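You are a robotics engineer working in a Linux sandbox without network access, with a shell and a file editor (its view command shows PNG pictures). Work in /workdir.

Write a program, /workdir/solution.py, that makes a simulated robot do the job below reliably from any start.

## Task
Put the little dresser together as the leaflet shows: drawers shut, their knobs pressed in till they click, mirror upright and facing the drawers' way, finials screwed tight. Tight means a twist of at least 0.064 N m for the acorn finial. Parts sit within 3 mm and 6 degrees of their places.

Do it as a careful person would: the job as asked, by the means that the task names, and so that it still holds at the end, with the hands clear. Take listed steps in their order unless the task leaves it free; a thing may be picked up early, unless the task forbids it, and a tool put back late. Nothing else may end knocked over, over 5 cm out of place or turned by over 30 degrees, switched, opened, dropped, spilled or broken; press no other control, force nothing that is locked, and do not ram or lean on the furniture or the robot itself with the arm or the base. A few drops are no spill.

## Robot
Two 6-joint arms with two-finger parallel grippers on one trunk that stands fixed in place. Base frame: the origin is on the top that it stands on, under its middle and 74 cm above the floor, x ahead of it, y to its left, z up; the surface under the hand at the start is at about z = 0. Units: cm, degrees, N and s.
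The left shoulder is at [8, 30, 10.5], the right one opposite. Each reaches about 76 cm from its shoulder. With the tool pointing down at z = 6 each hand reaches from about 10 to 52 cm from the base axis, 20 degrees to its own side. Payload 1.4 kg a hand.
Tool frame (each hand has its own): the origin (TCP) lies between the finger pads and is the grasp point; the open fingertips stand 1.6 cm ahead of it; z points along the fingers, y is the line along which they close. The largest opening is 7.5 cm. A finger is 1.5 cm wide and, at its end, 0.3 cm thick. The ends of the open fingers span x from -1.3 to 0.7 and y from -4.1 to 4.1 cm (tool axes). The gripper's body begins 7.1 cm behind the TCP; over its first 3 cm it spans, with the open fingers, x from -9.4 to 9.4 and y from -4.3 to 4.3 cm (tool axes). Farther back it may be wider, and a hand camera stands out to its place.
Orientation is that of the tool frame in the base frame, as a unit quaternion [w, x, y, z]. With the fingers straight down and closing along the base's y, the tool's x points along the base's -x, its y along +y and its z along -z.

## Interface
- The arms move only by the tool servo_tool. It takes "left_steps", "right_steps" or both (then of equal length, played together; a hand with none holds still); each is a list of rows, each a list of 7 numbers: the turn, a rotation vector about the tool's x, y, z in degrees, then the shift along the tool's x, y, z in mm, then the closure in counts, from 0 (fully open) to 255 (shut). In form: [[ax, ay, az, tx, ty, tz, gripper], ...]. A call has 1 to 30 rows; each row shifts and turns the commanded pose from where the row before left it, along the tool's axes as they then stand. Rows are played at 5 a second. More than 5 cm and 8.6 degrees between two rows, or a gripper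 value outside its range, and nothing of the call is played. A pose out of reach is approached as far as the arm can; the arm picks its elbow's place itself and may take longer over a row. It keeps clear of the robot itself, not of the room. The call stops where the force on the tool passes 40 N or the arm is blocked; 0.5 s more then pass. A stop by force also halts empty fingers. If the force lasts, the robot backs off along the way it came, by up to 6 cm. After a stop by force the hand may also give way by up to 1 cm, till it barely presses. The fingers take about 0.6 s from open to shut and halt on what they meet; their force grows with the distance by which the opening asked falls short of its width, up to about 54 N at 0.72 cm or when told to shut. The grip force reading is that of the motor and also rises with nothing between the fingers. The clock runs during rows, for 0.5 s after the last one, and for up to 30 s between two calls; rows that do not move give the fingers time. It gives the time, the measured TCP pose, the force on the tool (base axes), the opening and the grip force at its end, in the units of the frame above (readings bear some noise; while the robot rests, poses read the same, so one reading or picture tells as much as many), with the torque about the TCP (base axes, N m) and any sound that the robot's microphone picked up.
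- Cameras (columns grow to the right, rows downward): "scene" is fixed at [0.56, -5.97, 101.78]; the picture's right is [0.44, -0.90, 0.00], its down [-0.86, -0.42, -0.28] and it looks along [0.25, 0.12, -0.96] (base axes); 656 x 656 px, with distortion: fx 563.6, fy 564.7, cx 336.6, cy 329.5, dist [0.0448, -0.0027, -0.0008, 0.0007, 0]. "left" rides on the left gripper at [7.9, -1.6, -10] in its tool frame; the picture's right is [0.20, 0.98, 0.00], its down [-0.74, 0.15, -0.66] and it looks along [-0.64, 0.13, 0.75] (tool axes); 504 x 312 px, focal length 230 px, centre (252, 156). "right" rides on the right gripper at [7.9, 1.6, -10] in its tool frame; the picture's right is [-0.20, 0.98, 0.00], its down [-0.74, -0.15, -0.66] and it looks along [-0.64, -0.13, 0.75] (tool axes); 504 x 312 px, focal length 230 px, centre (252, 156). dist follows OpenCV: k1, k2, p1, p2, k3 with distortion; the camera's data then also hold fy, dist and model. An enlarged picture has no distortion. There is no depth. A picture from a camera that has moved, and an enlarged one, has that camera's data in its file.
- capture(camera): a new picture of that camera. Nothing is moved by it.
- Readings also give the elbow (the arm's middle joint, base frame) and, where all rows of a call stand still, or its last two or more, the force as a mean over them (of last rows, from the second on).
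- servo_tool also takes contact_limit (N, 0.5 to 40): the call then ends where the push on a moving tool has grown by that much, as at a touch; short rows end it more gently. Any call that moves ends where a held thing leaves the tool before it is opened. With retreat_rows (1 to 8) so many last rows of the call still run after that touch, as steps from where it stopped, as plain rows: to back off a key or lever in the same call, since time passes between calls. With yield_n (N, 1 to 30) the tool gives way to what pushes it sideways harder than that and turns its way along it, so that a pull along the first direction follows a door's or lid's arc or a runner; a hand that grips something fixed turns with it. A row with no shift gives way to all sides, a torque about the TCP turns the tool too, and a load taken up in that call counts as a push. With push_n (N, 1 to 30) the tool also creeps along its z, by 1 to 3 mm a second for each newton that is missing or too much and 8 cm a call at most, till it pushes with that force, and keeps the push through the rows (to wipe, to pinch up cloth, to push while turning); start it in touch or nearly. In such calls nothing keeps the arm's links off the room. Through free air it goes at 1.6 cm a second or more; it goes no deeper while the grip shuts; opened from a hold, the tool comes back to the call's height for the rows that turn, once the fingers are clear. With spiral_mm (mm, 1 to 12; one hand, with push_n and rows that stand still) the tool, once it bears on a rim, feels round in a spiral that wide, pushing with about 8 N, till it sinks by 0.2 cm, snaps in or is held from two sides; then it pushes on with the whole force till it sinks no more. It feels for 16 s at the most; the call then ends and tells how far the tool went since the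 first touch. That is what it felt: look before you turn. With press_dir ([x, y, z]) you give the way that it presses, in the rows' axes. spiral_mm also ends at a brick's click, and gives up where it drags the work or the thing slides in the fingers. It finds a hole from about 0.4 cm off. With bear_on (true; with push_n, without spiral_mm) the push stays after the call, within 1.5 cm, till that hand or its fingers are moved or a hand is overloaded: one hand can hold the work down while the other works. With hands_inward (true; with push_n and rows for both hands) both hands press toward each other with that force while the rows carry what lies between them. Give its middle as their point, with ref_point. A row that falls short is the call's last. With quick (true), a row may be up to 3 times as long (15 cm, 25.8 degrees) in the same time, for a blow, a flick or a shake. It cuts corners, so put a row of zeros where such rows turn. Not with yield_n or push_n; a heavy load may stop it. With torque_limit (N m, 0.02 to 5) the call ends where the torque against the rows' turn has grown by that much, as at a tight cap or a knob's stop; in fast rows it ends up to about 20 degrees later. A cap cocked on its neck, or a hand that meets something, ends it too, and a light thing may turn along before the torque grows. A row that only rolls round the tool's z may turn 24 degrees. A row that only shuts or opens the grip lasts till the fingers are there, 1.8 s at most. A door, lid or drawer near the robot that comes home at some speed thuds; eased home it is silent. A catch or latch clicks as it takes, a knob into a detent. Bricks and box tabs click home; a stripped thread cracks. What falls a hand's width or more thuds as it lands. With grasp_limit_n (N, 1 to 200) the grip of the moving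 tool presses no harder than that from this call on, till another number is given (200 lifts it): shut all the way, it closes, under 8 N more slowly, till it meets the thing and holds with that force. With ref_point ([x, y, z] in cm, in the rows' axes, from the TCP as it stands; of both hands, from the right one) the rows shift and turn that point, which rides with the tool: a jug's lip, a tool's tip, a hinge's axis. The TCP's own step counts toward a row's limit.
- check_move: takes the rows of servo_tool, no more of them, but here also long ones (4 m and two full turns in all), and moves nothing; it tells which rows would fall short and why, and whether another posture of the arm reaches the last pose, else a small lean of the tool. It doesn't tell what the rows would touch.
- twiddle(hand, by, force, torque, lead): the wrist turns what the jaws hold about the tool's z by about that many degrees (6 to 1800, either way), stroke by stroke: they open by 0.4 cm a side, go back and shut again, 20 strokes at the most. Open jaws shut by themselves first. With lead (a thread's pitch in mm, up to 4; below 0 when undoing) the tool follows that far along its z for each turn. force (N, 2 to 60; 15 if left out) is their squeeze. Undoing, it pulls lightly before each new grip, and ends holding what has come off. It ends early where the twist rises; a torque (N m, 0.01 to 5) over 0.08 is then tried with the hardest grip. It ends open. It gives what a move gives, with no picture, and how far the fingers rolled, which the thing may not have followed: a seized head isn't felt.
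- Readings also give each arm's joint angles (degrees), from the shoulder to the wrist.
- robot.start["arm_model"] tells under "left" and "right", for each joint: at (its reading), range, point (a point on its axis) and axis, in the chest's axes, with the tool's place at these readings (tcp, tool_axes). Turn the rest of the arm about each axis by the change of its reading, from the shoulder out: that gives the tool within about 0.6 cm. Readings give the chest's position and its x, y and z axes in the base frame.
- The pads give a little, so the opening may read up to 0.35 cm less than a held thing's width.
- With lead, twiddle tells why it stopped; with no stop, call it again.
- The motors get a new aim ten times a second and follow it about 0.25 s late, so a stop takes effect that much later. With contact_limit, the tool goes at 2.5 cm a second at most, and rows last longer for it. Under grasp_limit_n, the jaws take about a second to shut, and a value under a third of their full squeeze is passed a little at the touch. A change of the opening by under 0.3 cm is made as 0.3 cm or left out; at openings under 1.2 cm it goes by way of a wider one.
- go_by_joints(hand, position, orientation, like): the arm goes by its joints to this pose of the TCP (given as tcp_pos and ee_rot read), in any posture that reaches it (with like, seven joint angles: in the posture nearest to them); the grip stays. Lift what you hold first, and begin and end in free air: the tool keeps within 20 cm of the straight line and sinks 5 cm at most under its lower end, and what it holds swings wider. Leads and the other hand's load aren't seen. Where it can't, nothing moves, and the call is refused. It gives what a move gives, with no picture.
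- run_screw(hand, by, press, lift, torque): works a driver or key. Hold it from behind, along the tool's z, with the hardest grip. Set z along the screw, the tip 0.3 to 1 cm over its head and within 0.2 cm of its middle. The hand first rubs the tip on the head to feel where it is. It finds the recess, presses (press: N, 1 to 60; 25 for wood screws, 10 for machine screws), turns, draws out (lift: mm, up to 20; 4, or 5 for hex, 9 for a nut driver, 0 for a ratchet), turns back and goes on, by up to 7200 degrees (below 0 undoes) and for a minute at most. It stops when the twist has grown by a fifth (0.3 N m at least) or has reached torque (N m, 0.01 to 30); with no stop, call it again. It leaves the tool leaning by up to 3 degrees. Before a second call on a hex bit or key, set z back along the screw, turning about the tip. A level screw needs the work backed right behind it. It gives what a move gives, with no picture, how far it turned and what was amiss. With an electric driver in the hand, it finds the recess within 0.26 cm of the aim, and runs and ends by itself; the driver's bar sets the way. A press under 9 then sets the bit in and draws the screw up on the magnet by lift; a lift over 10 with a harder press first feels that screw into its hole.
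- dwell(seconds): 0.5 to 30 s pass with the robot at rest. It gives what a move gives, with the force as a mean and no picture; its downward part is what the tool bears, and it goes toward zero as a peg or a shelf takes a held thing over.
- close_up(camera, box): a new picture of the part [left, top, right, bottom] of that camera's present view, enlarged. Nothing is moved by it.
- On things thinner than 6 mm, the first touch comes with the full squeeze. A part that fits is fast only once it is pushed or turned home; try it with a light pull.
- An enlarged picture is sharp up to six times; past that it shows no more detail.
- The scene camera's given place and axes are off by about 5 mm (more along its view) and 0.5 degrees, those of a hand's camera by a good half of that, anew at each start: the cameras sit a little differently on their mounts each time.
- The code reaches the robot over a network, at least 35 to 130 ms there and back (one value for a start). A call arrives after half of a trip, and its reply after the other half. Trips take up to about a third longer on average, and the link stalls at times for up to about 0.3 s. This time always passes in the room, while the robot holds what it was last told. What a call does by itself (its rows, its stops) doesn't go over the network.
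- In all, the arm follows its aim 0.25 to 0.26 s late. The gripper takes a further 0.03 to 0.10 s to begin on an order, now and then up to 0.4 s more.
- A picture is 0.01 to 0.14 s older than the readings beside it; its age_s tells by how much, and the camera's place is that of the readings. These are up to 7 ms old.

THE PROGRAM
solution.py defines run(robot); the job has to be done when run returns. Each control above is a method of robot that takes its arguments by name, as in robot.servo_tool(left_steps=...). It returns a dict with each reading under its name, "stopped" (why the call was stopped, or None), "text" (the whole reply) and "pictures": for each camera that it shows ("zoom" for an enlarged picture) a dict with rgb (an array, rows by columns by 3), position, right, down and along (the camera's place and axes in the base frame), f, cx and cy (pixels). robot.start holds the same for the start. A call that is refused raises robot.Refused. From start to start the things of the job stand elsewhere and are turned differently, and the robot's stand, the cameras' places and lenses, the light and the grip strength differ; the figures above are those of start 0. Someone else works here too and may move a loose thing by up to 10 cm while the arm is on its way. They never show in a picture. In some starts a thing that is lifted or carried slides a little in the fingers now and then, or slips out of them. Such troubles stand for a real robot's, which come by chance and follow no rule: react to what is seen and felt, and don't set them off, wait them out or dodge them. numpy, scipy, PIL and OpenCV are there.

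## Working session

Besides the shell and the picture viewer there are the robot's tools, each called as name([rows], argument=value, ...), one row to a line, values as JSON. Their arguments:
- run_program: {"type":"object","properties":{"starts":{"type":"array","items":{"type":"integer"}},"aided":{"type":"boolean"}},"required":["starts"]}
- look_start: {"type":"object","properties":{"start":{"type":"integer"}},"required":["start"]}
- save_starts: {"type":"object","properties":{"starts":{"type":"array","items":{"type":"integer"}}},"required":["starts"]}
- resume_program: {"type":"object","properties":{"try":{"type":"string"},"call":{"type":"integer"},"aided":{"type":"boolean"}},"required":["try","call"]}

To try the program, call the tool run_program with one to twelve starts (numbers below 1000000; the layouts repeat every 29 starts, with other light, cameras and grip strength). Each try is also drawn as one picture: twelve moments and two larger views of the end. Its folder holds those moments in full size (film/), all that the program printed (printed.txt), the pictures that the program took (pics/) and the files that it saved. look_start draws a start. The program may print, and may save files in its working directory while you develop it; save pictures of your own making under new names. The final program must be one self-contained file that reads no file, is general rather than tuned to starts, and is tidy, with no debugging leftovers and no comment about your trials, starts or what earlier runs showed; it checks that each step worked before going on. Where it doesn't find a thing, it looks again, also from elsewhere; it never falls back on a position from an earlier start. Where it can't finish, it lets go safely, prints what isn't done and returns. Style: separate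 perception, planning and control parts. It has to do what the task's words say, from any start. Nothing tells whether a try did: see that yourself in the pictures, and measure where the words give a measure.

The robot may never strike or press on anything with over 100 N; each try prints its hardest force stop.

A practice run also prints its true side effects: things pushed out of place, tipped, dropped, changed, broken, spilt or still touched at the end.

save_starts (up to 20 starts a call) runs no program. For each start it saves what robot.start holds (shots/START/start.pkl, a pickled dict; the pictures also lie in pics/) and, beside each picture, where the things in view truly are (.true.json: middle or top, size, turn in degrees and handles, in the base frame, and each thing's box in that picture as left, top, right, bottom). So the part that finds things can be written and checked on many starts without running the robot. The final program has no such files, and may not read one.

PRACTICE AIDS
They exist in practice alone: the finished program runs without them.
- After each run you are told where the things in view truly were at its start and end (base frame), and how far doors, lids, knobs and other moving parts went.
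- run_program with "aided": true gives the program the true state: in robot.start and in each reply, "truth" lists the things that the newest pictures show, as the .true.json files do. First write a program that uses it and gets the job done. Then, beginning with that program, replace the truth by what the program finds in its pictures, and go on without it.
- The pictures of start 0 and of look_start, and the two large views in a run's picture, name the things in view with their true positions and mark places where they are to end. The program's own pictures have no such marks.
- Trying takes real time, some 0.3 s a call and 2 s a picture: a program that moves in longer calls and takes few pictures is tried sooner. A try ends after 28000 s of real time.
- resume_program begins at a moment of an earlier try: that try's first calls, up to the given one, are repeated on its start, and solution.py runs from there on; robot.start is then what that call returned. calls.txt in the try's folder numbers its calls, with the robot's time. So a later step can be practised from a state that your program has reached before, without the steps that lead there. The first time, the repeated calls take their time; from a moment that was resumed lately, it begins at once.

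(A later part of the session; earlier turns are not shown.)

```bash
cd /workdir; cat src/40_plan.py src/45_planner.py
```

```text
# ======================================================================================================
# Planning: kinematics, clearances and paths
# ======================================================================================================

DOWN = pose(axes=np.diag([-1.0, 1.0, -1.0]))
JOINTS = [0, 1, 3, 4, 5, 6]
SQUARE = np.array([0.0, 0.0, 90.0, 90.0, 90.0, 0.0])
JOINT_AXES = np.array([EZ, EY, EY, EY, EX, EZ])
OPEN, PAD_GIVE = 7.5, 0.35
MAST = np.array([((-9, -5.5, 0), (5.3, 5.5, 12)), ((-30, -3, 12), (0.5, 3, 90))], float)
FINGERTIP = np.array([-0.1, 0.0, 1.7])


def tool_at(position, heading, tilt=0.0):
    """Tool pose with the fingers down, then raised by tilt toward heading. The camera is on the other side."""
    return pose(position) @ turn(EZ, heading) @ turn(EY, -tilt) @ DOWN


class Kinematics:
    """One arm. Joint angles are counted from the square posture, about the axes JOINT_AXES."""

    def __init__(self, model, chest):
        at, points, axes = (np.array(model[key], float)[JOINTS] for key in ('at', 'point', 'axis'))
        motion, self.points, self.signs = np.eye(4), np.zeros((6, 3)), np.zeros(6)
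        for i in range(6):
            self.points[i] = apply(motion, points[i]) + chest
            self.signs[i] = np.sign(motion[:3, :3] @ axes[i] @ JOINT_AXES[i])
            motion = motion @ turn_about(points[i], axes[i], SQUARE[i] - at[i])
        self.points[:, 1] = self.points[0, 1]
        self.points[4, 0] = self.points[5, 0] = self.points[3, 0]
        self.tool = pose(apply(motion, model['tcp']) + chest) @ DOWN
        self.tool[1, 3] = self.points[0, 1]
        self.limits = np.sort((np.array(model['range'], float)[JOINTS] - SQUARE[:, None]) * self.signs[:, None], 1)

    def from_readings(self, angles):
        return (np.array(angles, float)[JOINTS] - SQUARE) * self.signs

    def links(self, joints):
        """For postures (n by 6), the motion of each link from the square posture (n by 6 by 4 by 4)."""
        joints = np.radians(np.atleast_2d(joints))
        steps = np.tile(np.eye(4), (len(joints), 6, 1, 1))
        for i, axis in enumerate(JOINT_AXES.argmax(1)):
            a, b = (axis + 1) % 3, (axis + 2) % 3
            steps[:, i, a, a] = steps[:, i, b, b] = np.cos(joints[:, i])
            steps[:, i, b, a], steps[:, i, a, b] = np.sin(joints[:, i]), -np.sin(joints[:, i])
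            steps[:, i, :3, 3] = self.points[i] - steps[:, i, :3, :3] @ self.points[i]
            if i:
                steps[:, i] = steps[:, i - 1] @ steps[:, i]
        return steps

    def forward(self, joints):
        tools = self.links(joints)[:, 5] @ self.tool
        return tools if np.ndim(joints) > 1 else tools[0]

    def jacobian(self, joints):
        """Shift (cm) and turn (radians) of the tool, in base axes, for each degree of each joint."""
        links = self.links(joints)[0]
        axes = np.einsum('iab,ib->ia', links[:, :3, :3], JOINT_AXES)
        points = np.einsum('iab,ib->ia', links[:, :3, :3], self.points) + links[:, :3, 3]
        return np.radians(np.c_[np.cross(axes, (links[5] @ self.tool)[:3, 3] - points), axes].T)

    def solve(self, tools):
        """The posture for each tool pose, whatever the joint limits; NaN where it is too far."""
        base, shoulder, elbow, pitch, wrist = self.points[:5]
        motion = np.asarray(tools) @ inverse(self.tool)
        centre = motion[..., :3, :3] @ wrist + motion[..., :3, 3] - base
        azimuth = np.arctan2(centre[..., 1], centre[..., 0])
        cos, sin = np.cos(azimuth)[..., None], np.sin(azimuth)[..., None]
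        row_x = cos * motion[..., 0, :3] + sin * motion[..., 1, :3]
        row_y = cos * motion[..., 1, :3] - sin * motion[..., 0, :3]
        slope = np.arctan2(row_x[..., 2], motion[..., 2, 2])
        drop = pitch[2] - wrist[2]
        out = np.hypot(centre[..., 0], centre[..., 1]) + drop * np.sin(slope) - (shoulder - base)[0]
        up = centre[..., 2] + drop * np.cos(slope) - (shoulder - base)[2]
        upper, fore = norm(elbow - shoulder), norm(pitch - elbow)
        bend = (out ** 2 + up ** 2 - upper ** 2 - fore ** 2) / (2 * upper * fore)
        bend = np.arccos(np.where(np.abs(bend) < 1, bend, np.nan))
        lean = np.arctan2(out, up) - np.arctan2(fore * np.sin(bend), upper + fore * np.cos(bend))
        bend = bend - np.arctan2((pitch - elbow)[0], (pitch - elbow)[2])
        return wrap(np.degrees(np.stack([azimuth, lean, bend, slope - lean - bend, -np.arcsin(np.clip(row_y[..., 2], -1, 1)),
                                         np.arctan2(row_y[..., 0], row_y[..., 1])], -1)))

    def nearest(self, tools, offset=0.0):
        """Postures within the joint limits for some tool poses. Where need be, the tool leans to keep its place."""
        tools = np.array(tools)
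        for _ in range(4):
            wanted = self.solve(tools)
            joints = np.clip(wanted, self.limits[:, 0] + offset + 1.5, self.limits[:, 1] + offset - 1.5)
            if not (np.abs(joints - wanted) > 0.1).any():
                break
            tools[:, :3, :3] = self.forward(joints)[:, :3, :3]
        return joints

    def slack(self, joints):
        """Degrees left to the nearest joint limit; below zero if the posture is impossible."""
        room = np.minimum(joints - self.limits[:, 0], self.limits[:, 1] - joints).min(-1)
        return np.where(np.isnan(room), -99.0, room)


def beads(start, end, count, radius):
    return np.c_[np.linspace(start, end, count), np.full(count, radius)]


def finger_beads(gap):
    """Spheres that fill both fingers, in the tool's frame."""
    rows = []
    for z, back, count, thick in ((1.45, -0.7, 4, 0.32), (0.9, -1.25, 4, 0.42), (0.3, -1.85, 5, 0.52), (-0.4, -2.5, 5, 0.64),
                                  (-1.2, -3.2, 5, 0.85), (-2.1, -4.1, 5, 1.2), (-3.2, -5.3, 5, 1.7), (-4.7, -8.2, 6, 2.3)):
        for side in (-1, 1):
            y = side * (gap + thick) / 2
            rows.append(beads((0.65 - thick / 2, y, z), (back + thick / 3, y, z), count, thick / 2))
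    return np.vstack(rows)


def gripper_beads(gap, camera_y):
    """Spheres that fill the gripper's body and its camera, in the tool's frame."""
    width = max(3.1, gap / 2 + 1.4)
    return np.vstack([beads((-0.5, y, -6.6), (-8.3, y, -6.6), 5, 1.45) for y in np.linspace(-width, width, 5)]
                     + [beads((-4.4, 0, -10), (-4.4, 0, -13), 2, 3.6), beads((-8.4, 0, -9.5), (-8.4, 0, -9.5), 1, 2.2),
                        beads((0, 0.3 * camera_y, -11.5), (6.5, camera_y, -11.2), 5, 1.1),
                        beads((8.7, 1.1 * camera_y, -10.9), (8.7, 1.1 * camera_y, -10.9), 1, 2.1)])


def moved_beads(frames, spheres):
    """Spheres (m by 4) carried by frames (n by 4 by 4), as n by m by 4."""
    result = np.empty((len(frames), len(spheres), 4))
    result[..., :3] = spheres[:, :3] @ frames[:, :3, :3].transpose(0, 2, 1) + frames[:, None, :3, 3]
    result[..., 3] = spheres[:, 3]
    return result


def bead_gaps(a, b):
    """Least gap between two sets of spheres, for each of n postures."""
    squares = np.sum(a[..., :3] ** 2, -1)[..., :, None] + np.sum(b[..., :3] ** 2, -1)[..., None, :]
    apart = np.sqrt(np.maximum(squares - 2 * a[..., :3] @ np.swapaxes(b[..., :3], -1, -2), 0))
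    return ((apart - b[..., None, :, 3]).min(-1) - a[..., 3]).min(-1)


def box_gaps(spheres, obstacles, horizon=2.5):
    """Least gap between spheres (n by m by 4) and the obstacles, each a pose with boxes (k by low, high by 3)."""
    centres, radii = np.ascontiguousarray(spheres[..., :3].reshape(-1, 3).T), spheres[..., 3].ravel()
    gaps, reach = np.full(len(radii), horizon), radii + horizon
    for frame, boxes in obstacles:
        local = frame[:3, :3].T @ centres - (frame[:3, 3] @ frame[:3, :3])[:, None]
        low, high = boxes[:, 0].T[..., None], boxes[:, 1].T[..., None]
        near = np.flatnonzero(np.maximum(low.min(1) - local, local - high.max(1)).max(0) < reach)
        if len(near):
            beyond = np.maximum(low - local[:, None, near], local[:, None, near] - high)
            apart = np.sqrt(np.sum(np.maximum(beyond, 0) ** 2, 0)) + np.minimum(beyond.max(0), 0)
            gaps[near] = np.minimum(gaps[near], apart.min(0) - radii[near])
    return gaps.reshape(spheres.shape[:2]).min(1, initial=horizon)


class Body:
    """The room that one arm takes up."""

    def __init__(self, kinematics, camera_y):
        self.kinematics, self.camera_y = kinematics, camera_y
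        base, shoulder, elbow, pitch, wrist = kinematics.points[:5]
        self.parts = [(0, np.vstack([beads(base - 3 * EZ, base, 2, 4.3), beads(shoulder, shoulder, 1, 4.8)])),
                      (1, beads(shoulder + 5 * EZ, elbow - 4 * EZ, 6, 3.7)),
                      (2, np.vstack([beads(elbow, elbow + (3, 0, 5), 2, 5.2), beads(elbow + (8, 0, 6), pitch, 6, 3.8)])),
                      (3, np.vstack([beads(wrist + 4.5 * EX, wrist + 7.3 * EX, 2, 3.8), beads(wrist, pitch + (4, 0, -2), 2, 3.8)]))]

    def spheres(self, joints, gap):
        """Spheres of the arm, of the gripper's body and of the fingers, and the tool's poses."""
        links = self.kinematics.links(joints)
        tools = links[:, 5] @ self.kinematics.tool
        arm = np.concatenate([moved_beads(links[:, link], spheres) for link, spheres in self.parts], 1)
        return arm, moved_beads(tools, gripper_beads(gap, self.camera_y)), moved_beads(tools, finger_beads(gap)), tools


class Room:
    """What one arm has to keep clear of, for a given opening and load.

    The robot guards itself by its readings, which lie offsets from the truth; guarded are the spheres that it sees."""

    def __init__(self, body, obstacles, others, gap, load, touchable, offsets, guarded):
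        self.body, self.obstacles, self.others, self.gap, self.load = body, obstacles, others, gap, load
        self.touchable, self.offsets, self.guarded = touchable, offsets, guarded

    def clearance(self, joints):
        """Least gap for each posture. The arm and the gripper's body are asked for more than fingers and load."""
        joints = np.atleast_2d(joints)
        readings = joints - self.offsets.at(self.body.kinematics.forward(joints))
        slack = self.body.kinematics.slack(readings)
        result = np.minimum(slack, -1.0)
        valid = slack >= 0
        if valid.any():
            arm, gripper, fingers, tools = self.body.spheres(joints[valid], self.gap)
            if self.load is not None:
                fingers = np.concatenate([fingers, moved_beads(tools, self.load)], 1)
            hand, bulk = np.concatenate([gripper, fingers[:, ::3]], 1), np.concatenate([arm[:, 3:], gripper], 1)
            result[valid] = np.min([box_gaps(bulk, self.obstacles + self.touchable) - 0.3, box_gaps(fingers, self.obstacles),
                                    bead_gaps(hand, arm[:, :9]) + 0.3,
                                    bead_gaps(np.concatenate([arm, hand], 1), self.others) - 0.3], 0)
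            valid &= result > 0
        if valid.any():
            read = np.concatenate(self.body.spheres(readings[valid], self.gap)[:2], 1)
            gaps = np.minimum(bead_gaps(read, self.guarded) - 0.5, box_gaps(read, [(np.eye(4), MAST)]))
            result[valid] = np.minimum(result[valid], 1.0 + 1.5 * gaps)
        return result

    def roughly(self, joints):
        """A quick upper limit to the clearance, from the far corners of the gripper alone."""
        corners = np.array([(0, 0, 1.3, 0.3), (8.7, self.body.camera_y, -10.9, 2.0), (-8.3, 0, -6.6, 1.4), (-4.4, 0, -19, 3.5)])
        spheres = moved_beads(self.body.kinematics.forward(joints), corners)
        return np.minimum(box_gaps(spheres, self.obstacles), bead_gaps(spheres, self.others[::2]))

    def between(self, a, b, step=1.2):
        """Postures on the straight way through joint space, about a step (cm) apart."""
        count = int(np.abs(b - a) @ [0.8, 0.8, 0.6, 0.5, 0.35, 0.2] / step / 1.4) + 2
        return np.linspace(a, b, count)

    def passable(self, a, b, margin):
        postures = self.between(a, b)
        return all(len(part) == 0 or self.clearance(part).min() >= margin for part in (postures[3::6], postures))

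    def path(self, start, goal, margin):
        """Postures that lead from start to goal by straight moves with a margin all round, or None."""
        lines = []
        for end in (start, goal):
            way_out = self.way_out(end, margin)
            if way_out is None:
                return None
            lines.append([end] + list(self._line(end, np.linspace(0, 1, int(norm(way_out) + 1.99))[1:, None] * way_out)))
        middle = self._search(lines[0][-1], lines[1][-1], margin - 0.05)
        return None if middle is None else lines[0][:-1] + middle + lines[1][-2::-1]

    def _line(self, joints, shifts):
        kinematics = self.body.kinematics
        tools = np.tile(kinematics.forward(joints), (len(shifts), 1, 1))
        tools[:, :3, 3] += shifts
        return kinematics.nearest(tools, self.offsets.at(tools))

    def way_out(self, joints, margin, least=0.0, sideways=True):
        """A short straight shift of the tool from a tight place to one with the margin, or None."""
        here = self.clearance(joints)[0]
        if here >= margin and not least:
            return np.zeros(3)
        back = -self.body.kinematics.forward(joints)[:3, 2]
        directions = [back, EZ, unit(back + EZ)] + [unit(EZ * up + flat(0, 0, 0, a)[:3, 0]) for up in (1, 0) for a in range(0, 360, 45)]
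        lengths, best = np.arange(0.5, 9, 0.5), (np.inf, None)
        for index, direction in enumerate(directions):
            if index == 3 and (best[0] < 8 or not sideways):
                break
            gaps = self.clearance(self._line(joints, lengths[:, None] * direction))
            free = (gaps >= margin) & (lengths >= least)
            if free.any():
                end = int(np.argmax(free))
                cost = np.sum(np.maximum(margin - gaps[:end], 0)) + 30 * max(0, min(here, 0.5) - gaps[:end + 1].min())
                if cost < best[0]:
                    best = cost, direction * lengths[end]
        return best[1]

    def retreat(self, joints, least):
        """The shift that draws the fingers off a thing, backward or upward."""
        backs = (self.way_out(joints, margin, least, False) for margin in (1.6, 0.8, 0.1))
        return next((back for back in backs if back is not None), -4 * self.body.kinematics.forward(joints)[:3, 2])

    def _search(self, start, goal, margin):
        if self.passable(start, goal, margin):
            return [start, goal]
        detours = [[self._line(end, [rise * EZ])[0] for end in (start, goal)] for rise in (4, 8, 12, 17)]
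        detours += [[end + share * np.array([0, -14, -12, -10, 0, 0]) for end in (start, goal)] for share in (0.5, 1.0)]
        for first, second in detours + list(itertools.product(*zip(*detours[1::2]))):
            way = [start, first, second, goal]
            if self.clearance([first, second]).min() >= margin and all(self.passable(a, b, margin) for a, b in zip(way, way[1:])):
< truncated lines 270-389 >
... or abs(frame[2, 2]) > 0.9:
            return [frame @ turn(EZ, spin) for spin in range(0, 360, 15)]
        level = np.degrees(np.arctan2(frame[2, 1], frame[2, 0]))
        return [frame @ turn(EZ, level + half + lean) for half in (0, 180) for lean in (0, -15, 15, -30, 30)]

    def takings(self, hand, part, grips, start=None):
        """Those grips with which a hand can take and lift a part where it lies, or at a start; with their scores and poses."""
        starts = self.spun(part, part.pose if start is None else start, True)
        scores = self.rate(hand, part, grips, starts, start is None)
        usable = np.flatnonzero(scores.max(1) > 0)
        lifted = self.rate(hand, part, [grips[i] for i in usable], [shift(z=LIFT) @ frame for frame in starts], ample=1.6)
        return {grips[i]: (row.max(), starts[row.argmax()]) for i, row in zip(usable, np.minimum(scores[usable], lifted)) if row.max() > 0}

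    def endings(self, hand, part, grips, ends, setting_down=False):
        """Each of the grips that suits all of some poses of a part, with its score and the last of those poses."""
        variants = [self.spun(part, end, setting_down) for end in ends]
        total = np.min([self.rate(hand, part, grips, frames) for frames in variants], 0)
        return [(grips[index], total[index, variant], variants[-1][variant]) for index, variant in zip(*np.nonzero(total > 0))]

    @staticmethod
    def paired(hand, takings, endings, liking=None):
        return [Choice(score + takings[grip][0] - grip.cost + (liking(end @ grip.tool) if liking else 0), hand, grip, takings[grip][1], end)
                for grip, score, end in endings if grip in takings]

    def choose(self, part, ends, hands, liking=None):
        """The best way to take a part from where it lies through other poses with one grip; or None."""
        choices = []
        for hand in hands:
            takings = self.takings(hand, part, part.kind.grips)
            choices += self.paired(hand, takings, self.endings(hand, part, list(takings), ends), liking)
        return best_of(choices)

    def pick_corner(self, hand, seat):
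        """Lets that corner of a held part lead which suits the arm best."""
        def ease(lean):
            seat.lean = lean
            tool = seat.tool(seat.depth + 0.6, 1, 1)
            return hand.slack(tool) + 5 * min(room.clearance(hand.kinematics.solve(tool))[0], 1)

        room = self.room(hand, alone=True)
        seat.lean = max([seat.lean * (a, b, 1) for a in (1, -1) for b in (1, -1)], key=ease)

    def go_on(self, hand, ends, liking=None, setting_down=False):
        """The best way for a hand to bring its load through some poses with the grip that it has; or None."""
        grip = copy.copy(hand.load.kind.grips[0])
        grip.tool, grip.width = inverse(hand.load.local), hand.gap + 0.1
        return best_of(self.paired(hand, {grip: (0, None)}, self.endings(hand, hand.load, [grip], ends, setting_down), liking))

    def drop_off(self, hand):
        """Where a hand can set its load down with the grip that it has; or None."""
        for places in self.places(hand.load):
            choice = best_of(filter(None, (self.go_on(hand, [shift(z=3) @ place, place], None, True) for place in places)))
            if choice:
                return choice.end
        return None

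    def swing(self, hand, finial, gap):
        """The widest clockwise swing of a hand about a finial, as poses of the tool about the middle of its head."""
        room, head, best = self.room(hand, gap, without=[finial], alone=True), apply(finial.pose, finial.kind.head), []
        for tilt in (45, 52, 60):
            poses = np.array([turn(EZ, -spin) @ Grip(np.zeros(3), EY, -tilt, 1.0, 0, 0).tool for spin in range(0, 360, 5)])
            joints = hand.kinematics.solve(pose(head) @ poses)
            free = (hand.slack(pose(head) @ poses) > 7) & (np.abs(joints[:, 4]) < 70)
            free[free] = room.clearance(joints[free]) > 0.3
            for start in np.flatnonzero(free & ~np.roll(free, 1)):
                best = max(best, list(np.roll(poses, -start, 0)[:np.argmin(np.roll(free, -start))]), key=len)
        return best

    def places(self, part, zones=()):
        """Lists of poses in which a part can be set down outside some zones: in its holders, then on each open spot."""
        bench, kind = self.bench, part.kind
        others = [(other.pose, other.kind.boxes) for other in bench.known() if other not in (part, bench.board)]
        spots = sorted(itertools.product((0, -6, 6, -13, 13, -20, 20, -27, 27, -33, 33), (-12.5, -7, -1, 5, 11)),
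                       key=lambda spot: abs(spot[0]) + 0.6 * spot[1])
        groups = [([home for other, home, *_ in KIT if other is kind and kind is not POST], 0.5, others)]
        groups += [([shift(x, y, BOARD_TOP) @ attitude for attitude in kind.headings(45)], 2.4,
                    others + [(bench.board.pose, BOARD.boxes[1:])]) for x, y in spots]
        for homes, margin, obstacles in groups:
            frames = bench.board.pose @ np.reshape(homes, (-1, 4, 4))
            spheres = moved_beads(frames, kind.beads)
            free = (box_gaps(spheres, obstacles) > margin) & (box_gaps(spheres, zones) > 0) & bench.support(spheres[..., :3]).all(1)
            yield [frame for frame in frames[free] if np.max(distance(frame, part.pose) / np.array([1, 20])) > 1]

    def station(self, part, ends=None, hands=(), liking=None, zones=()):
        """How to move a part to a place outside some zones, from which one of some hands can bring it to its ends; or None."""
        kind = part.kind
        here = {hand: self.takings(hand, part, kind.grips + kind.rough_grips) for hand in self.hands}
        there = {hand: self.endings(hand, part, kind.grips, ends) for hand in hands}
        for places in self.places(part, zones) if any(here.values()) else []:
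            choices = []
            for place in places:
                first = best_of(choice for hand, takings in here.items() for choice in self.paired(
                    hand, takings, self.endings(hand, part, list(takings), [shift(z=3) @ place, place], True)))
                second = first and best_of(choice for hand, endings in there.items() for choice in self.paired(
                    hand, self.takings(hand, part, list({ending[0]: 0 for ending in endings}), place), endings, liking))
                if second or first and not hands:
                    first.score += second.score if second else 0
                    choices.append(first)
            if choices:
                return best_of(choices)
        return None

    def vantage(self, hand, points, spheres=np.zeros((2, 0, 4)), **wishes):
        """A posture, clear of some spheres, from which a hand's camera sees some points; or None."""
        target, kinematics = np.mean(points, 0), hand.kinematics
        bearing = np.degrees(np.arctan2(*(target - kinematics.points[0])[1::-1]))
        turns = np.array([turn(EZ, bearing + heading) @ turn(EX, lean) @ tool_at((0, 0, 0), 0, tilt)
                          for heading in range(-120, 121, 15) for lean in (-30, 0, 30) for tilt in range(-30, 61, 15)])
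        spots = apply(hand.camera.local, [far * unit((right, down, 1)) for far in (18, 22, 27, 34)
                                          for right in (-0.5, 0, 0.5) for down in (-0.38, -0.15)])
        tools = np.repeat(turns, len(spots), 0)
        tools[:, :3, 3] = target - np.einsum('nab,mb->nma', turns[:, :3, :3], spots).reshape(-1, 3)
        joints = np.vstack([hand.posture, kinematics.solve(tools)])
        moves = np.abs(joints - hand.posture).max(1)
        return self._best_view(hand, self.room(hand), joints, 0.15 * (moves < 0.1) - moves / 300, points, spheres, **wishes)

    def brace(self, hand, seat, spheres, blind=2.0, across=None):
        """A posture in which a hand's shut fingers bear on the chest's top and its camera sees a seat.

        For a seat in the front, the fingers stand behind it, so that a push there cannot turn the chest."""
        chest, frontal = self.bench.chest, abs(seat.way_in[2]) < 0.5
        line = apply(inverse(chest.pose), seat.entry)[0] * frontal
        spots = [(line + aside, y, CHEST_TOP) for aside in (0, -2.5, 2.5, -5, 5, -8, 8, -10, 10) for y in (-3.5, -1.5, 0.3, 3.4, 4.5)
                 if abs(line + aside) < (10.5 if y < -1 or y > 4 else 6) and (frontal or y < -1)]
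        turns = [turn(EZ, heading) @ turn(EX, lean) @ tool_at((0, 0, 0), 0, tilt) for heading in range(0, 360, 15)
                 for lean in range(-30, 31, 10) for tilt in range(-30, 31, 10)]
        tools = np.array([chest.pose @ pose(spot) @ turned @ pose(-FINGERTIP) for spot in spots for turned in turns])
        joints = hand.kinematics.solve(tools)
        scores = -0.3 * frontal * np.repeat(np.abs(np.array(spots)[:, 0] - line), len(turns)) - 4 * (1 + tools[:, 2, 2])
        scores[hand.slack(tools) < 9] = np.nan
        room, spheres = self.room(hand, 0.0, touchable=[chest]), (spheres[0], spheres[1] + (0, 0, 0, 1.0))
        return self._best_view(hand, room, joints, scores, seat.landmarks(), spheres, across, seat.way_in if frontal else None, blind)

    def _best_view(self, hand, room, joints, scores, points, spheres, across=None, toward=None, blind=9.0):
        """Of some postures with their scores, the free one with the best view of some points.

        The view is better near, at right angles to across and along toward. Blind is the cost of none at all."""
        points, kinematics = np.asarray(points), hand.kinematics
        room.others, room.guarded = np.vstack([room.others, spheres[0]]), np.vstack([room.guarded, spheres[1]])
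        usable = (kinematics.slack(joints) > 3) & (np.abs(joints[:, 0]) < 100) & (joints[:, 1] > -35) & np.isfinite(scores)
        usable[usable] = room.roughly(joints[usable]) > 1.8
        joints, scores = joints[usable], scores[usable]
        tools = kinematics.forward(joints)
        cameras = tools @ hand.camera.local
        rays = points.mean(0) - cameras[:, :3, 3]
        far, rays = np.linalg.norm(rays, axis=1), unit(rays)
        right, down, ahead = np.einsum('nab,nma->bnm', cameras[:, :3, :3], points - cameras[:, None, :3, 3])
        outside = (np.abs(right) > 0.8 * ahead) | (np.abs(down + 0.2 * ahead) > 0.36 * ahead)
        scores = scores - far / 14 - blind * outside.mean(1)
        scores += (0 if across is None else -1.5 * (rays @ unit(across)) ** 2) + (0 if toward is None else 1.5 * rays @ unit(toward))
        order, best = np.argsort(-scores)[:1500], (-np.inf, None)
        screens, fingers = np.vstack([*hand.other.spheres(), spheres[0]]), finger_beads(room.gap)
        for batch in np.array_split(order, len(order) // 80 + 1):
            if len(batch) and scores[batch[0]] > best[0]:
                for index in batch[room.clearance(joints[batch]) > 1.6][::2]:
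                    if scores[index] > best[0]:
                        hiding = np.vstack([screens, moved_beads(tools[index, None], fingers)[0]])
                        best = max(best, (scores[index] + 2.5 * (self._seen(cameras[index, :3, 3], points, hiding) - 1), index))
        return None if best[1] is None else joints[best[1]]

    def _seen(self, eye, points, screens):
        """The share of the points that nothing hides from an eye."""
        far, rays = np.linalg.norm(points - eye, axis=1), unit(points - eye)
        standing = [part for part in self.bench.known() if part not in [hand.load for hand in self.hands]]
        return np.mean(np.minimum(cast(standing, eye, rays)[0] + 0.5, screened(screens, eye, rays)) > far)

    def work_zones(self, route):
        """The room that the chest sweeps along a route, and that the hands need round it at the end."""
        frames = [self.bench.chest.pose] + route
        return [(frame, np.array([((-12.3, -6.6, -1), (12.3, 6.6, 9))])) for frame in frames[::2]] + [
            (frames[-1], np.array([((-14.5, -17.5, -1), (14.5, 8.5, 9))]))]

    def chest_route(self):
        """Poses that lead the chest, clear of the kit, to where both arms can work on it; none if it is there."""
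        bench, board = self.bench, self.bench.board.pose
        local = inverse(board) @ bench.chest.pose
        now = np.r_[local[:2, 3], yaw_of(local)]
        ahead = float(np.clip(apply(inverse(board), (35, board[1, 3], 0))[1], -3, 7))
        outline = np.array([(x, y, 1.5, 0) for x in np.linspace(-11.4, 11.4, 17) for y in np.linspace(-5.7, 5.7, 9)
                            if abs(x) > 11 or abs(y) > 5.5])
        obstacles = [(part.pose, part.kind.boxes) for part in bench.known() if bench.board in part.chain()]

        def frames(states):
            return np.array([board @ flat(x, y, BOARD_TOP, yaw) for x, y, yaw in states])

        def leg(a, b):
            return list(np.linspace(a, b, int(max(norm(b[:2] - a[:2]) / 0.7, abs(b[2] - a[2]) / 4)) + 2)[1:])

        def cramped(states):
            return 10 * np.sum(1.2 - box_gaps(moved_beads(frames(states), outline), obstacles, 1.2))

        def unhandy(state):
            return 0.3 * abs(state[0]) + cramped([state])

        goal = min((np.array([x, ahead, 0.0]) for x in (0, -1, -2, -3)), key=unhandy)
        if abs(now[2]) < 6 and abs(now[0] - goal[0]) < 2 and -0.8 < now[1] - goal[1] < 2 and unhandy(now) < unhandy(goal) + 1.5:
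            return []
        routes = []
        for yaw in {0.0, 360.0 * np.sign(now[2]) * (abs(now[2]) > 140)}:
            for x, y in itertools.product((-3, -1.5, 0, 1.5), (-3, 0, 3)):
                for share in (0.0, 0.4):
                    marks = [now, np.r_[x, y, now[2] + share * (yaw - now[2]) / 2], np.r_[x, y, yaw - share * (yaw - now[2]) / 2],
                             np.r_[goal[:2], yaw]]
                    routes.append(sum((leg(a, b) for a, b in zip(marks, marks[1:])), []))
            routes.append(leg(now, np.r_[goal[:2], yaw]))
        return list(frames(min(routes, key=lambda states: len(states) + 2 * cramped(states[::2]))))

    def drag(self, route):
        """The hand and grip that can lead the chest farthest along a route, with the poses that it reaches."""
        chest, best = self.bench.chest, (0, None)
        grips = [grip for grip in chest.kind.grips if grip.tool[2, 2] < -0.999 and grip.tool[2, 3] > 9.3]
        for hand, grip in itertools.product(self.hands, grips):
            tools = np.array([chest.pose] + route) @ grip.tool
            gaps = self.room(hand, grip.width + self.SPARE, without=[chest], alone=True).clearance(hand.kinematics.solve(tools))
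            slack = hand.slack(tools)
            count = int(np.argmin(np.r_[(gaps > 1.0) & (slack > 5), False])) - 1
            score = count + min(gaps[:count + 1].min(initial=9), 3) / 6 + min(slack[:count + 1].min(initial=40), 40) / 80
            if count > 0 and score > best[0]:
                best = score, Choice(score, hand, grip, chest.pose, route[:count])
        return best[1]
```

```bash
cd /workdir; sed -n 266,315p src/40_plan.py; sed -n 1,78p src/45_planner.py
```

```text
        detours += [[end + share * np.array([0, -14, -12, -10, 0, 0]) for end in (start, goal)] for share in (0.5, 1.0)]
        for first, second in detours + list(itertools.product(*zip(*detours[1::2]))):
            way = [start, first, second, goal]
            if self.clearance([first, second]).min() >= margin and all(self.passable(a, b, margin) for a, b in zip(way, way[1:])):
                return self._shortened(way, margin)
        random = np.random.default_rng(0)
        low = np.minimum(start, goal) - [25, 30, 30, 35, 25, 30]
        high = np.maximum(start, goal) + [25, 15, 15, 10, 25, 30]
        trees = [[[start]], [[goal]]]
        for count in range(300):
            grown, other = trees[count % 2], trees[1 - count % 2]
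            aim = random.uniform(low, high)
            branch = min(grown, key=lambda way: norm(way[-1] - aim))
            postures = self.between(branch[-1], aim)[1:]
            blocked = np.flatnonzero(self.clearance(postures) < margin + 0.1)
            reached = blocked[0] - 2 if len(blocked) else len(postures) - 1
            if reached < 0:
                continue
            grown.append(branch + [postures[reached]])
            partner = min(other, key=lambda way: norm(way[-1] - postures[reached]))
            if self.passable(postures[reached], partner[-1], margin):
                way = grown[-1] + partner[::-1]
                return self._shortened(way[::-1] if count % 2 else way, margin)
        return None

    def _shortened(self, way, margin):
        result, index = [way[0]], 0
        while index < len(way) - 1:
            index = next(k for k in range(len(way) - 1, index, -1) if k == index + 1 or self.passable(way[index], way[k], margin))
            result.append(way[index])
        return result


def paced(kinematics, way, pace):
    """Postures, one for each row, along a way through joint space; they slow down at its corners and its ends."""
    steps = np.diff(way, axis=0)
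    ways = unit(steps)
    corners = [0] + [i + 1 for i in range(len(steps) - 1) if ways[i] @ ways[i + 1] < 0.85] + [len(steps)]
    rows = []
    for first, last in zip(corners, corners[1:]):
        dense = np.vstack([way[first]] + [np.linspace(way[i], way[i + 1], 4)[1:] for i in range(first, last)])
        tools = kinematics.forward(dense)
        cosines = (np.einsum('nab,nab->n', tools[1:, :3, :3], tools[:-1, :3, :3]) - 1) / 2
        lengths = np.max([np.linalg.norm(np.diff(tools[:, :3, 3], axis=0), axis=1) / 3.2,
                          np.degrees(np.arccos(np.clip(cosines, -1, 1))) / 6.0, np.abs(np.diff(dense, axis=0)).max(1) / 6.0], 0)
        total = np.r_[0, np.cumsum(lengths + 1e-9)]
        times = np.linspace(0, 1, int(total[-1] / pace) + 3)[1:]
        marks = total[-1] * (0.3 * times + 0.7 * times ** 2 * (3 - 2 * times))
        rows += list(np.column_stack([np.interp(marks, total, column) for column in dense.T]))
    return np.array(rows)


LIFT = 3.2
REST = np.array([0.0, -28.0, 22.0, -24.0, 0.0, 0.0])

# The table, the arms' foot plates and the wall in the base frame; what stands behind the board in its frame.
FURNITURE = np.vstack([MAST, [((-30, -90, -9), (110, 90, 0)), ((-1, 20, 0), (13, 40, 1)), ((-1, -40, 0), (13, -20, 1)),
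                              ((-30, 45, 0), (110, 90, 90))]])
BACKDROP = np.array([((-50, 15.8, 0), (-10, 40, 11.5))]
                    + [((-12, 15.8 + step, 0), (48, 40, 2.67 * (step + 1))) for step in range(10)], float)
# The room in which the hung mirror's lower half swings, in the chest's frame.
MIRROR_SWING = np.array([((-6.7, -0.3, CHEST_TOP), (6.7, 4.5, 14.0)), ((-6.7, 0.6, 14.0), (6.7, 3.6, 17.0))])


class Choice:
    """A hand, a grip, and the part's poses when it is taken and when it is let go."""

    def __init__(self, score, hand, grip, start, end):
        self.score, self.hand, self.grip, self.start, self.end = score, hand, grip, start, end


def best_of(choices):
    return max(choices, key=lambda choice: choice.score, default=None)


class Planner:
    """Chooses grips, viewpoints and routes among the things on the bench."""

    SPARE = 1.4

    def __init__(self, bench):
        self.bench, self.hands = bench, bench.link.hands

    def obstacles(self, without=()):
        bench, held = self.bench, [hand.load for hand in self.hands]
        found = [(np.eye(4), FURNITURE), (bench.board.pose, BACKDROP)]
        if not bench.chest.known:
            found.append((bench.board.pose, np.array([((-18, -17, 0), (18, 15, 9.5))], float)))
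        if bench.mirror.parent is bench.chest and bench.mirror not in without:
            found.append((bench.chest.pose, MIRROR_SWING))
        return found + [(part.pose, part.kind.boxes) for part in bench.known() if part not in without and part not in held]

    def room(self, hand, gap=None, without=(), touchable=(), alone=False):
        """The room for a hand as it is now. With alone, it is empty and the other arm is taken to be at rest."""
        resting = np.concatenate(hand.other.body.spheres(REST[None], 4.0)[:2], 1)[0]
        others, guarded = (resting, resting) if alone else (hand.other.bulk(), hand.other.as_read())
        load = None if alone or not hand.load else moved_beads(hand.load.local[None], hand.load.kind.beads)[0]
        return Room(hand.body, self.obstacles(tuple(without) + tuple(touchable)), others, hand.gap if gap is None else gap,
                    load, [(part.pose, part.kind.boxes) for part in touchable], hand.offsets, guarded)

    def rate(self, hand, part, grips, frames, present=False, ample=0.6):
        """How well each grip suits each of some poses of the part; below zero, not at all. Present, it lies there now."""
        tools = np.array(frames)[None] @ np.array([grip.tool for grip in grips]).reshape(-1, 1, 4, 4)
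        joints, slack = hand.kinematics.solve(tools), hand.slack(tools)
        widths = np.broadcast_to(np.array([grip.width for grip in grips])[:, None], slack.shape)
        scores = np.full(slack.shape, -99.0)
        for width in np.unique(widths):
            chosen = (widths == width) & (slack > 3) & (tools[..., 2, 2] < 0.1)
            if chosen.any():
                room = self.room(hand, width + self.SPARE, alone=True, without=[part] * (not present or part.kind.turned))
                gaps = room.clearance(joints[chosen])
                if present:
                    fingers = moved_beads(tools[chosen], finger_beads(width - PAD_GIVE))
                    gaps = np.minimum(gaps, box_gaps(fingers, self.obstacles([part])))
                scores[chosen] = np.where(gaps > 0.05, 3 + 0.6 * np.minimum(gaps / ample, 1) + np.minimum(slack[chosen], 15) / 30, -99)
        far = np.linalg.norm(tools[..., :2, 3] - hand.kinematics.points[0, :2], axis=-1)
        return scores - part.kind.turned * tools[..., 2, 1] ** 2 - 0.15 * (1 + tools[..., 2, 2]) - far / 60

    @staticmethod
    def spun(part, frame, lying):
        """The poses that are as good as a given one. A turned part that lies is taken from its sides."""
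        if not part.kind.turned:
            return [frame]
        if not lying or abs(frame[2, 2]) > 0.9:
            return [frame @ turn(EZ, spin) for spin in range(0, 360, 15)]
        level = np.degrees(np.arctan2(frame[2, 1], frame[2, 0]))
        return [frame @ turn(EZ, level + half + lean) for half in (0, 180) for lean in (0, -15, 15, -30, 30)]
```

```bash
cd /workdir; cat src/55_skills.py
```

```text
class Worker:
    """Moves that need both the eyes and the hands: going, looking, taking and putting in."""

    def __init__(self, robot):
        self.link = Link(robot)
        self.bench = Bench(self.link)
        self.planner, self.seat, self.dropped = Planner(self.bench), None, []

    def travel(self, hand, goal, insist=True):
        """Goes round everything to a posture. If need be, the other arm makes way."""
        self.unbrace(hand)
        if insist and not hand.other.load:
            self.make_way(hand, [hand.kinematics.forward(goal)], 1.0)
        for margin, yielding in ((1.5, False), (1.5, True), (0.8, False)):
            if yielding and not (insist and not hand.other.load and self.rest(hand.other)):
                continue
            way = self.planner.room(hand).path(hand.posture, goal, margin)
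            if way is not None:
                with contextlib.suppress(Guarded):
                    return hand.follow(way[1:], 0.8)
        raise Trouble(f'the {hand.side} arm found no free way')

    def rest(self, hand):
        """Draws an arm back over its own base. Tells whether it had to move."""
        self.unbrace(hand)
        if np.abs(hand.posture - REST).max() < 5:
            return False
        self.travel(hand, REST, insist=False)
        return True

    def open_up(self, hand, gap):
        """Sets the gap of an empty hand, after taking it to where there is room for that."""
        self.unbrace(hand)
        back = self.planner.room(hand, gap).way_out(hand.posture, 1.6) if gap > hand.gap + 0.3 else None
        if back is not None and back.any():
            hand.glide(pose(back) @ hand.pose, pace=0.4)
        hand.set_gap(gap)

    def make_way(self, hand, tools, margin=4.0):
        """Sends the other arm to rest unless it is well clear of where a hand is to work."""
        joints = hand.kinematics.solve(np.array(tools))
        if bead_gaps(np.concatenate(hand.body.spheres(joints, hand.gap)[:3], 1), hand.other.bulk()).min() < margin:
            self.rest(hand.other)

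    def watch(self, hand, points, **wishes):
        """Takes a hand's camera to where it sees some points. Tells whether there is such a place."""
        goal = self.planner.vantage(hand, points, **wishes)
        if goal is not None and np.abs(goal - hand.posture).max() > 0.2:
            self.travel(hand, goal, insist=False)
        return goal is not None

    def look(self, hands, subjects, points=None, wide=True, doubt=1.0, also=(), least=0.33):
        """Measures some parts in new pictures, and some more if they show. Tells whether all of the first were seen."""
        views = [self.bench.view(hand) for hand in hands if wide]
        views += [view for view in (self.bench.close_view(hand, points) for hand in hands if points is not None) if view]
        parts = list(dict.fromkeys([*subjects, *also]))
        for part in parts:
            part.loosen(doubt)
        return bool(views) and set(subjects) <= set(self.bench.measure(views, parts, least))

    def free_hands(self, point):
        """The hands that hold nothing, the one nearer to a point first."""
        return sorted((hand for hand in self.link.hands if not hand.load), key=lambda hand: norm(hand.kinematics.points[0] - point))

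    def inspect(self, part):
        """Looks at a loose part from close above, to be sure of it and of how it lies. Tells whether it is there."""
        bench, thought = self.bench, part.pose
        for hand, toward in itertools.product(self.free_hands(part.middle), (-EZ, EY - EZ)):
            if not self.watch(hand, part.surroundings(1.5), toward=2 * toward, blind=9.0):
                continue
            wide = bench.view(hand)
            part.loosen(3)
            if part in bench.measure([wide], [part], 0.5) or bench.find(part, [wide], part.middle, 5):
                if not part.kind.turned:
                    return True
                close = bench.close_view(hand, part.surroundings(0.8))
                if close and bench.orient(part, [close]) > 0.6:
                    bench.measure([wide, close], [part])
                    return True
            part.lay(thought)
        part.known = False
        return False

    def search(self, part):
        """Looks for a part all over the bench: with every camera from afar, then from above each stretch in turn."""
        bench, shunned, part.known = self.bench, [], False
        stretches = apply(bench.board.pose, [(x, y, 0) for x in (0, 18, -18, 35, -35) for y in (-14, -1, 12)])
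        for middle in [None] + sorted(stretches, key=lambda point: norm(point - part.middle)):
            if middle is None:
                for hand in self.link.hands:
                    self.rest(hand)
                views, middle, radius = bench.all_views(), bench.board.middle, 48
            else:
                hand, radius = self.free_hands(middle)[0], 18
                if not self.watch(hand, middle + 7 * np.array([EX, -EX, EY, -EY]), toward=-2 * EZ):
                    continue
                views = [bench.view(hand)]
            bench.measure(views)
            views = [view.frozen() for view in views]
            for _ in range(3):
                if not bench.find(part, views, middle, radius, shunned):
                    break
                shunned.append(part.middle)
                if self.inspect(part):
                    return
        raise Trouble(f'the {part.name} was not found')

    def locate(self, part):
        """Makes sure of where a loose part lies."""
        if not (part.known and self.inspect(part)):
            self.search(part)

    def review(self):
        """Looks whether the loose things are still where they were, and finds those that are not. Returns the ones that moved."""
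        places = {part: part.middle for part in self.bench.missing(self.bench.loose())}
        for part in places:
            self.locate(part)
        return [part for part, place in places.items() if norm(part.middle - place) > 1.5]

    def take(self, part, choice, force=30):
        """Closes a hand on a part, looking at it on the way in."""
        hand, grip = choice.hand, choice.grip
        part.place(choice.start)
        planned = part.pose
        for first in (True, False):
            self.make_way(hand, [planned @ grip.tool])
            self.open_up(hand, grip.width + self.planner.SPARE)
            back = self.planner.room(hand).retreat(hand.kinematics.solve(planned @ grip.tool), 3.5)
            self.travel(hand, hand.reach(pose(back) @ planned @ grip.tool))
            postures = np.array([hand.joints, hand.other.joints])
            for moved in self.review() if first else []:
                raise Trouble(f'the {moved.name} has been moved')
            if np.abs(postures - [hand.joints, hand.other.joints]).max() < 1:
                break
            part.place(planned)
        for first in (True, False):
            near = apply(part.pose, grip.point + 2.2 * np.array(list(itertools.product((-1, 1), repeat=3))))
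            if not self.look([hand], [part], near if not first or part.kind.turned else None, first, 1.0 if first else 0.4, least=0.48):
                if part in self.bench.loose():
                    self.locate(part)
                raise Trouble(f'the {part.name} is not where it was')
            if first:
                hand.glide(pose(unit(back) * max(norm(back) - 1.6, 1.9)) @ part.pose @ grip.tool)
        hand.settle(part.pose @ grip.tool, tolerance=0.15 if part.kind.turned else 0.2, tries=2)
        for rise in (0.05, 0.1, 0.2, 0.3):
            shut = moved_beads(hand.pose[None], finger_beads(grip.width - PAD_GIVE))
            if box_gaps(shut, self.planner.obstacles([part]))[0] < 0.2:
                hand.glide(shift(z=rise) @ part.pose @ grip.tool)
        hand.set_gap(0, force)
        if not -0.55 < hand.gap - grip.width < 0.3:
            self.let_go(hand, grip.width)
            raise Trouble(f'the fingers missed the {part.name}')
        held = inverse(hand.pose) @ part.pose
        axis, point = held[:3, :3] @ grip.axis, apply(held, grip.point)
        held = shift(y=-point[1]) @ turn_about(point, np.cross(axis, EY), angle_between(axis, EY)) @ held
        part.ride(hand.node, hand.pose @ held, ((0.2, 0.08, 0.2), (1.5, 3.0, 1.5)), inverse(held))
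        hand.load = part

    def lift(self, hand):
        """Raises what a hand has taken, a little at first in case the fingers have caught something fixed."""
        low = hand.pose
        hand.glide(shift(z=1.5) @ low, pace=0.2, free=False)
        if hand.pose[2, 3] < low[2, 3] + 0.5 and np.abs(hand.push).max() > 0.7:
            name = hand.load.name
            self.let_go(hand)
            raise Trouble(f'the {name} would not lift')
        hand.glide(shift(z=LIFT) @ low, pace=0.3)

    def let_go(self, hand, width=None, retreat=None):
        """Opens the fingers a little and draws them off whatever they held, through some poses if given."""
        part, hand.load = hand.load, None
        if part and part.parent is hand.node:
            part.lay(self.bench.resting(part))
        hand.relax()
        hand.set_gap(min((width or hand.gap + 0.2) + self.planner.SPARE, OPEN))
        hand.glide(*retreat or [pose(self.planner.room(hand).retreat(hand.posture, 2.0)) @ hand.pose], pace=0.4)

    def set_down(self, hand, end):
        part = hand.load
        self.make_way(hand, [end @ inverse(part.local)])
        self.travel(hand, hand.reach(shift(z=2.5) @ end @ inverse(part.local)))
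        if not any(self.look([hand], [part], part.corners, doubt=doubt) for doubt in (1, 4)):
            raise Trouble(f'the {part.name} is not in the hand as it should be')
        hand.settle(shift(z=0.5) @ end @ inverse(part.local), tolerance=0.12)
        hand.glide(shift(z=-0.05) @ end @ inverse(part.local), pace=0.08, free=False)
        part.lay(end)
        self.let_go(hand)

    def move(self, part, choice):
        """Takes a part and sets it down elsewhere."""
        if choice is None:
            raise Trouble(f'the {part.name} cannot be brought into reach')
        self.take(part, choice)
        self.lift(choice.hand)
        self.set_down(choice.hand, choice.end)

    def put_away(self, hand):
        """Sets a hand's load down on a free place. Tells whether there is one that suits the grip."""
        end = self.planner.drop_off(hand)
        if end is not None:
            self.set_down(hand, end)
        return end is not None

    def pick_up(self, part, ends, hands, liking, force):
        """Gets a part into a hand, with a grip that suits some poses. If need be, it is first set down elsewhere."""
        for hand in self.link.hands:
            choice = hand.load is part and hand in hands and self.planner.go_on(hand, ends, liking)
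            if choice:
                return choice
            if hand.load and not self.put_away(hand):
                raise Trouble(f'there is no place for the {hand.load.name}')
        for _ in range(3):
            if not part.known or part.parent is None:
                self.locate(part)
            choice = self.planner.choose(part, ends, hands, liking)
            if choice:
                self.take(part, choice, force)
                self.lift(choice.hand)
                return choice
            self.move(part, self.planner.station(part, ends, hands, liking, self.planner.work_zones([])[:1]))
        raise Trouble(f'no grip suits the {part.name}')

    def fetch(self, seat, hands, hover, until, liking=None, force=30, aside=np.eye(4)):
        """Carries a part to its line, hover short of the seat, in a grip that lets it go in as far as until."""
        choice = self.pick_up(seat.part, [seat.pose(hover) @ aside, seat.pose(until)], hands, liking, force)
        hand, self.seat = choice.hand, seat
        seat.local = seat.local @ inverse(seat.pose(until)) @ choice.end
        if seat.cornered:
            self.planner.pick_corner(hand, seat)
        self.make_way(hand, [seat.tool(short) for short in (hover, until)])
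        goal = seat.pose(hover) @ aside @ inverse(seat.part.local)
        if distance(hand.pose, goal)[0] < 3.5 and distance(hand.pose, goal)[1] < 15:
            hand.glide(goal)
        else:
            self.travel(hand, hand.reach(goal))
        return hand

    @staticmethod
    def swept(hand, tools, gap):
        """Spheres that fill an arm at some poses of its tool: as they lie, and as the robot reads them."""
        joints = hand.reach(tools)
        return [np.concatenate(hand.body.spheres(postures, gap)[:parts], 1).reshape(-1, 4)
                for postures, parts in ((joints, 3), (joints - hand.offsets.at(tools), 2))]

    def watch_entry(self, hand, seat, **wishes):
        """Brings the other hand's camera to where it sees a held part enter."""
        ahead = self.swept(hand, [seat.tool(seat.depth + 0.6, 1, 1), seat.tool(0)], hand.gap + 1.5)
        self.watch(hand.other, seat.landmarks(), spheres=ahead, **wishes)

    def brace(self, hand, seat, spheres, force, **wishes):
        """Holds the chest down with a hand's shut fingers, clear of some spheres. Tells whether there is room to."""
        self.unbrace(hand)
        if hand.gap > 0.2:
            hand.set_gap(0, 15)
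        goal = self.planner.brace(hand, seat, spheres, **wishes)
        if goal is None:
            return False
        local = inverse(self.bench.chest.pose) @ hand.kinematics.forward(goal)
        self.travel(hand, hand.reach(shift(z=2.0) @ self.bench.chest.pose @ local), insist=False)
        if not self.look([hand], [self.bench.chest]) and self.bench.missing([self.bench.chest]):
            raise Trouble('the chest is not where it was')
        hand.bracing = self.bench.chest.pose @ local
        hand.glide(hand.bracing, pace=0.12, free=False)
        hand.press(hand.bracing, -force * EZ, apply(hand.bracing, FINGERTIP))
        return True

    @staticmethod
    def unbrace(hand):
        if hand.bracing is not None:
            hand.bracing = None
            hand.relax()
            hand.glide(shift(z=2.0) @ hand.pose, pace=0.3)

    def check(self, seat, first=False, hands=None, least=0.33):
        """Measures a part against its seat, with both hands' cameras unless told otherwise."""
        subjects = [seat.part] + (self.bench.posts if seat.part is self.bench.mirror else [seat.base])
        carriers = [node for node in seat.base.chain() if node is not self.bench.board]
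        if seat.base in self.bench.posts:
            carriers += self.bench.posts + [self.bench.mirror]
        if not any(self.look(hands or self.link.hands, subjects, seat.landmarks(1.2), wide, doubt, carriers, least)
                   for wide, doubt in ((first, 1.0 if first else 0.5), (True, 3.0))):
            raise Trouble(f'the {seat.part.name} or its seat is not where it was')

    def line_up(self, hand, seat, *stage, tolerance=0.1):
        """Brings a held part to a stage of its way, in free air."""
        for _ in range(3):
            hand.settle(seat.tool(*stage), apply(seat.pose(*stage), seat.tip), tolerance, 3)
            self.check(seat)
            aim = seat.pose(*stage)
            miss = apply(aim, seat.tip) - apply(seat.part.pose, seat.tip)
            if norm(np.cross(miss, seat.way_in)) < 1.3 * tolerance and norm(miss) < 0.25 and seat.part.angle_to(aim) < 2:
                break

    def enter(self, hand, seat, force):
        """Lets a held part find its opening, with a light push that sways more and more."""
        self.check(seat, first=True)
        for _ in range(8):
            self.line_up(hand, seat, seat.depth + 0.35, 1, 1)
            hand.glide(seat.tool(seat.depth - 0.15, 1, 1), pace=0.06, free=False)
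            for sway in (0.1, 0.25, 0.45):
                if seat.short() > seat.depth - 0.28:
                    hand.press(seat.tool(min(seat.short(), seat.depth) - 0.2), force * seat.way_in, seat.entry, sway, 14)
            if seat.depth - seat.catch - 0.1 < seat.short() < seat.depth - 0.2:
                hand.press(seat.tool(seat.depth - seat.catch - 0.3), force * seat.way_in, seat.entry, 0.1, 12)
            if self.caught(hand, seat):
                return
        raise Trouble(f'the {seat.part.name} would not go in')

    def hook_in(self, hand, seat, force, forces=()):
        """Lands a held part on its leading corner, draws that against the walls, sinks it and sets the part straight.

        With further forces, it is pushed home as well."""
        self.check(seat, first=True)
        for share in (0.4, 0.3, 0.5) * 3:
            self.line_up(hand, seat, seat.depth + 0.6, 1, 1, tolerance=0.12)
            tip, down = apply(seat.pose(seat.depth), seat.tip), force * seat.way_in
            drawing = -share * force * seat.pose()[:3, :3] @ seat.inward
            hand.glide(seat.tool(seat.depth - 0.3, 1, 1), pace=0.06, free=False)
            hand.press(seat.tool(seat.depth - 0.35, 1, 1), 0.4 * down, tip, rows=5)
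            hand.press(seat.tool(seat.depth - 0.4, -0.4, 1), 0.4 * down + drawing, tip, rows=10)
            for stage, sway in (((seat.depth - 0.6, -0.4, 1), 0.2), ((seat.depth - 0.7, -0.4, 0), 0.1)):
                if norm(seat.aside()) < 0.8:
                    hand.press(seat.tool(*stage), down + 0.7 * drawing, tip, sway, 14)
            if self.caught(hand, seat):
                if not forces or self.push_home(hand, seat, forces):
                    return
                self.draw_back(hand, seat)
        raise Trouble(f'the {seat.part.name} would not go in')

    def caught(self, hand, seat):
        """Tells whether a held part has found its opening. If not, it is drawn back."""
        self.check(seat)
        if seat.short() < seat.depth - seat.catch and norm(seat.aside()) < 0.5:
            return True
        self.draw_back(hand, seat)
        return False

    @staticmethod
    def draw_back(hand, seat):
        hand.relax()
        hand.glide(pose((seat.short(seat.tip) - seat.depth - 0.5) * seat.way_in) @ hand.pose, pace=0.12, free=False)

    def push_home(self, hand, seat, forces):
        """Pushes a held part on, harder and harder. Tells whether it is then seen in its place."""
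        for force in forces:
            hand.press(seat.tool(-0.05), force * seat.way_in, seat.entry, 0.15, 12)
            self.check(seat)
            if seat.short() < (0.1 if force < 10 else 0.2) or seat.short() > seat.depth - 0.2:
                break
        return seat.short() < 0.3 and seat.part.angle_to(seat.pose()) < 3.5

    def leave(self, hand, seat, retreat=None):
        """Lets go of a part in its seat."""
        seat.part.ride(seat.base, seat.pose(max(seat.short(), 0)), seat.play, pose(seat.mouth))
        self.let_go(hand, retreat=retreat)

    def stroke(self, hand, finial, swing, squeeze):
        """Grips a finial, swings round it, opens and comes back. Returns the torque at the end of the swing, or None if it missed."""
        tools, gap, torque = pose(apply(finial.pose, finial.kind.head)) @ np.array(swing), hand.gap, None
        hand.settle(tools[0], tolerance=0.22, tries=2)
        try:
            hand.set_gap(0, squeeze)
            if hand.gap > 2.0:
                hand.glide(*tools[1:], pace=1.1, free=False)
                torque = np.mean([self.link.call('dwell', seconds=0.5)[hand.side + '_moment'][2] for _ in range(1 + 2 * (squeeze > 10))])
        finally:
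            hand.set_gap(round(gap, 1))
        if torque is not None:
            hand.glide(*tools[::-1], pace=1.3)
        return torque

    def ease_off(self):
        """Takes all strain off the hands, and draws them and their loads back from the dresser."""
        for hand in sorted(self.link.hands, key=lambda hand: hand.bracing is not None):
            part, seat = hand.load, self.seat
            hand.relax()
            self.unbrace(hand)
            if part is self.bench.chest:
                self.let_go(hand)
            elif part and hand.gap < 0.3:
                part.lay(self.bench.resting(part))
                hand.load, part.known = None, False
                self.dropped.append(part)
            elif part and seat and seat.part is part and -1 < seat.short() < seat.depth + 0.3 and norm(seat.aside()) < 1.5:
                self.draw_back(hand, seat)

    def recover(self, afresh):
        """Sees how things stand after trouble. Afresh, what the hands hold is set down to be taken anew."""
        self.ease_off()
        while self.dropped:
            self.search(self.dropped.pop())
        self.review()
        for hand in self.link.hands:
            if afresh and hand.load:
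                self.put_away(hand)
```

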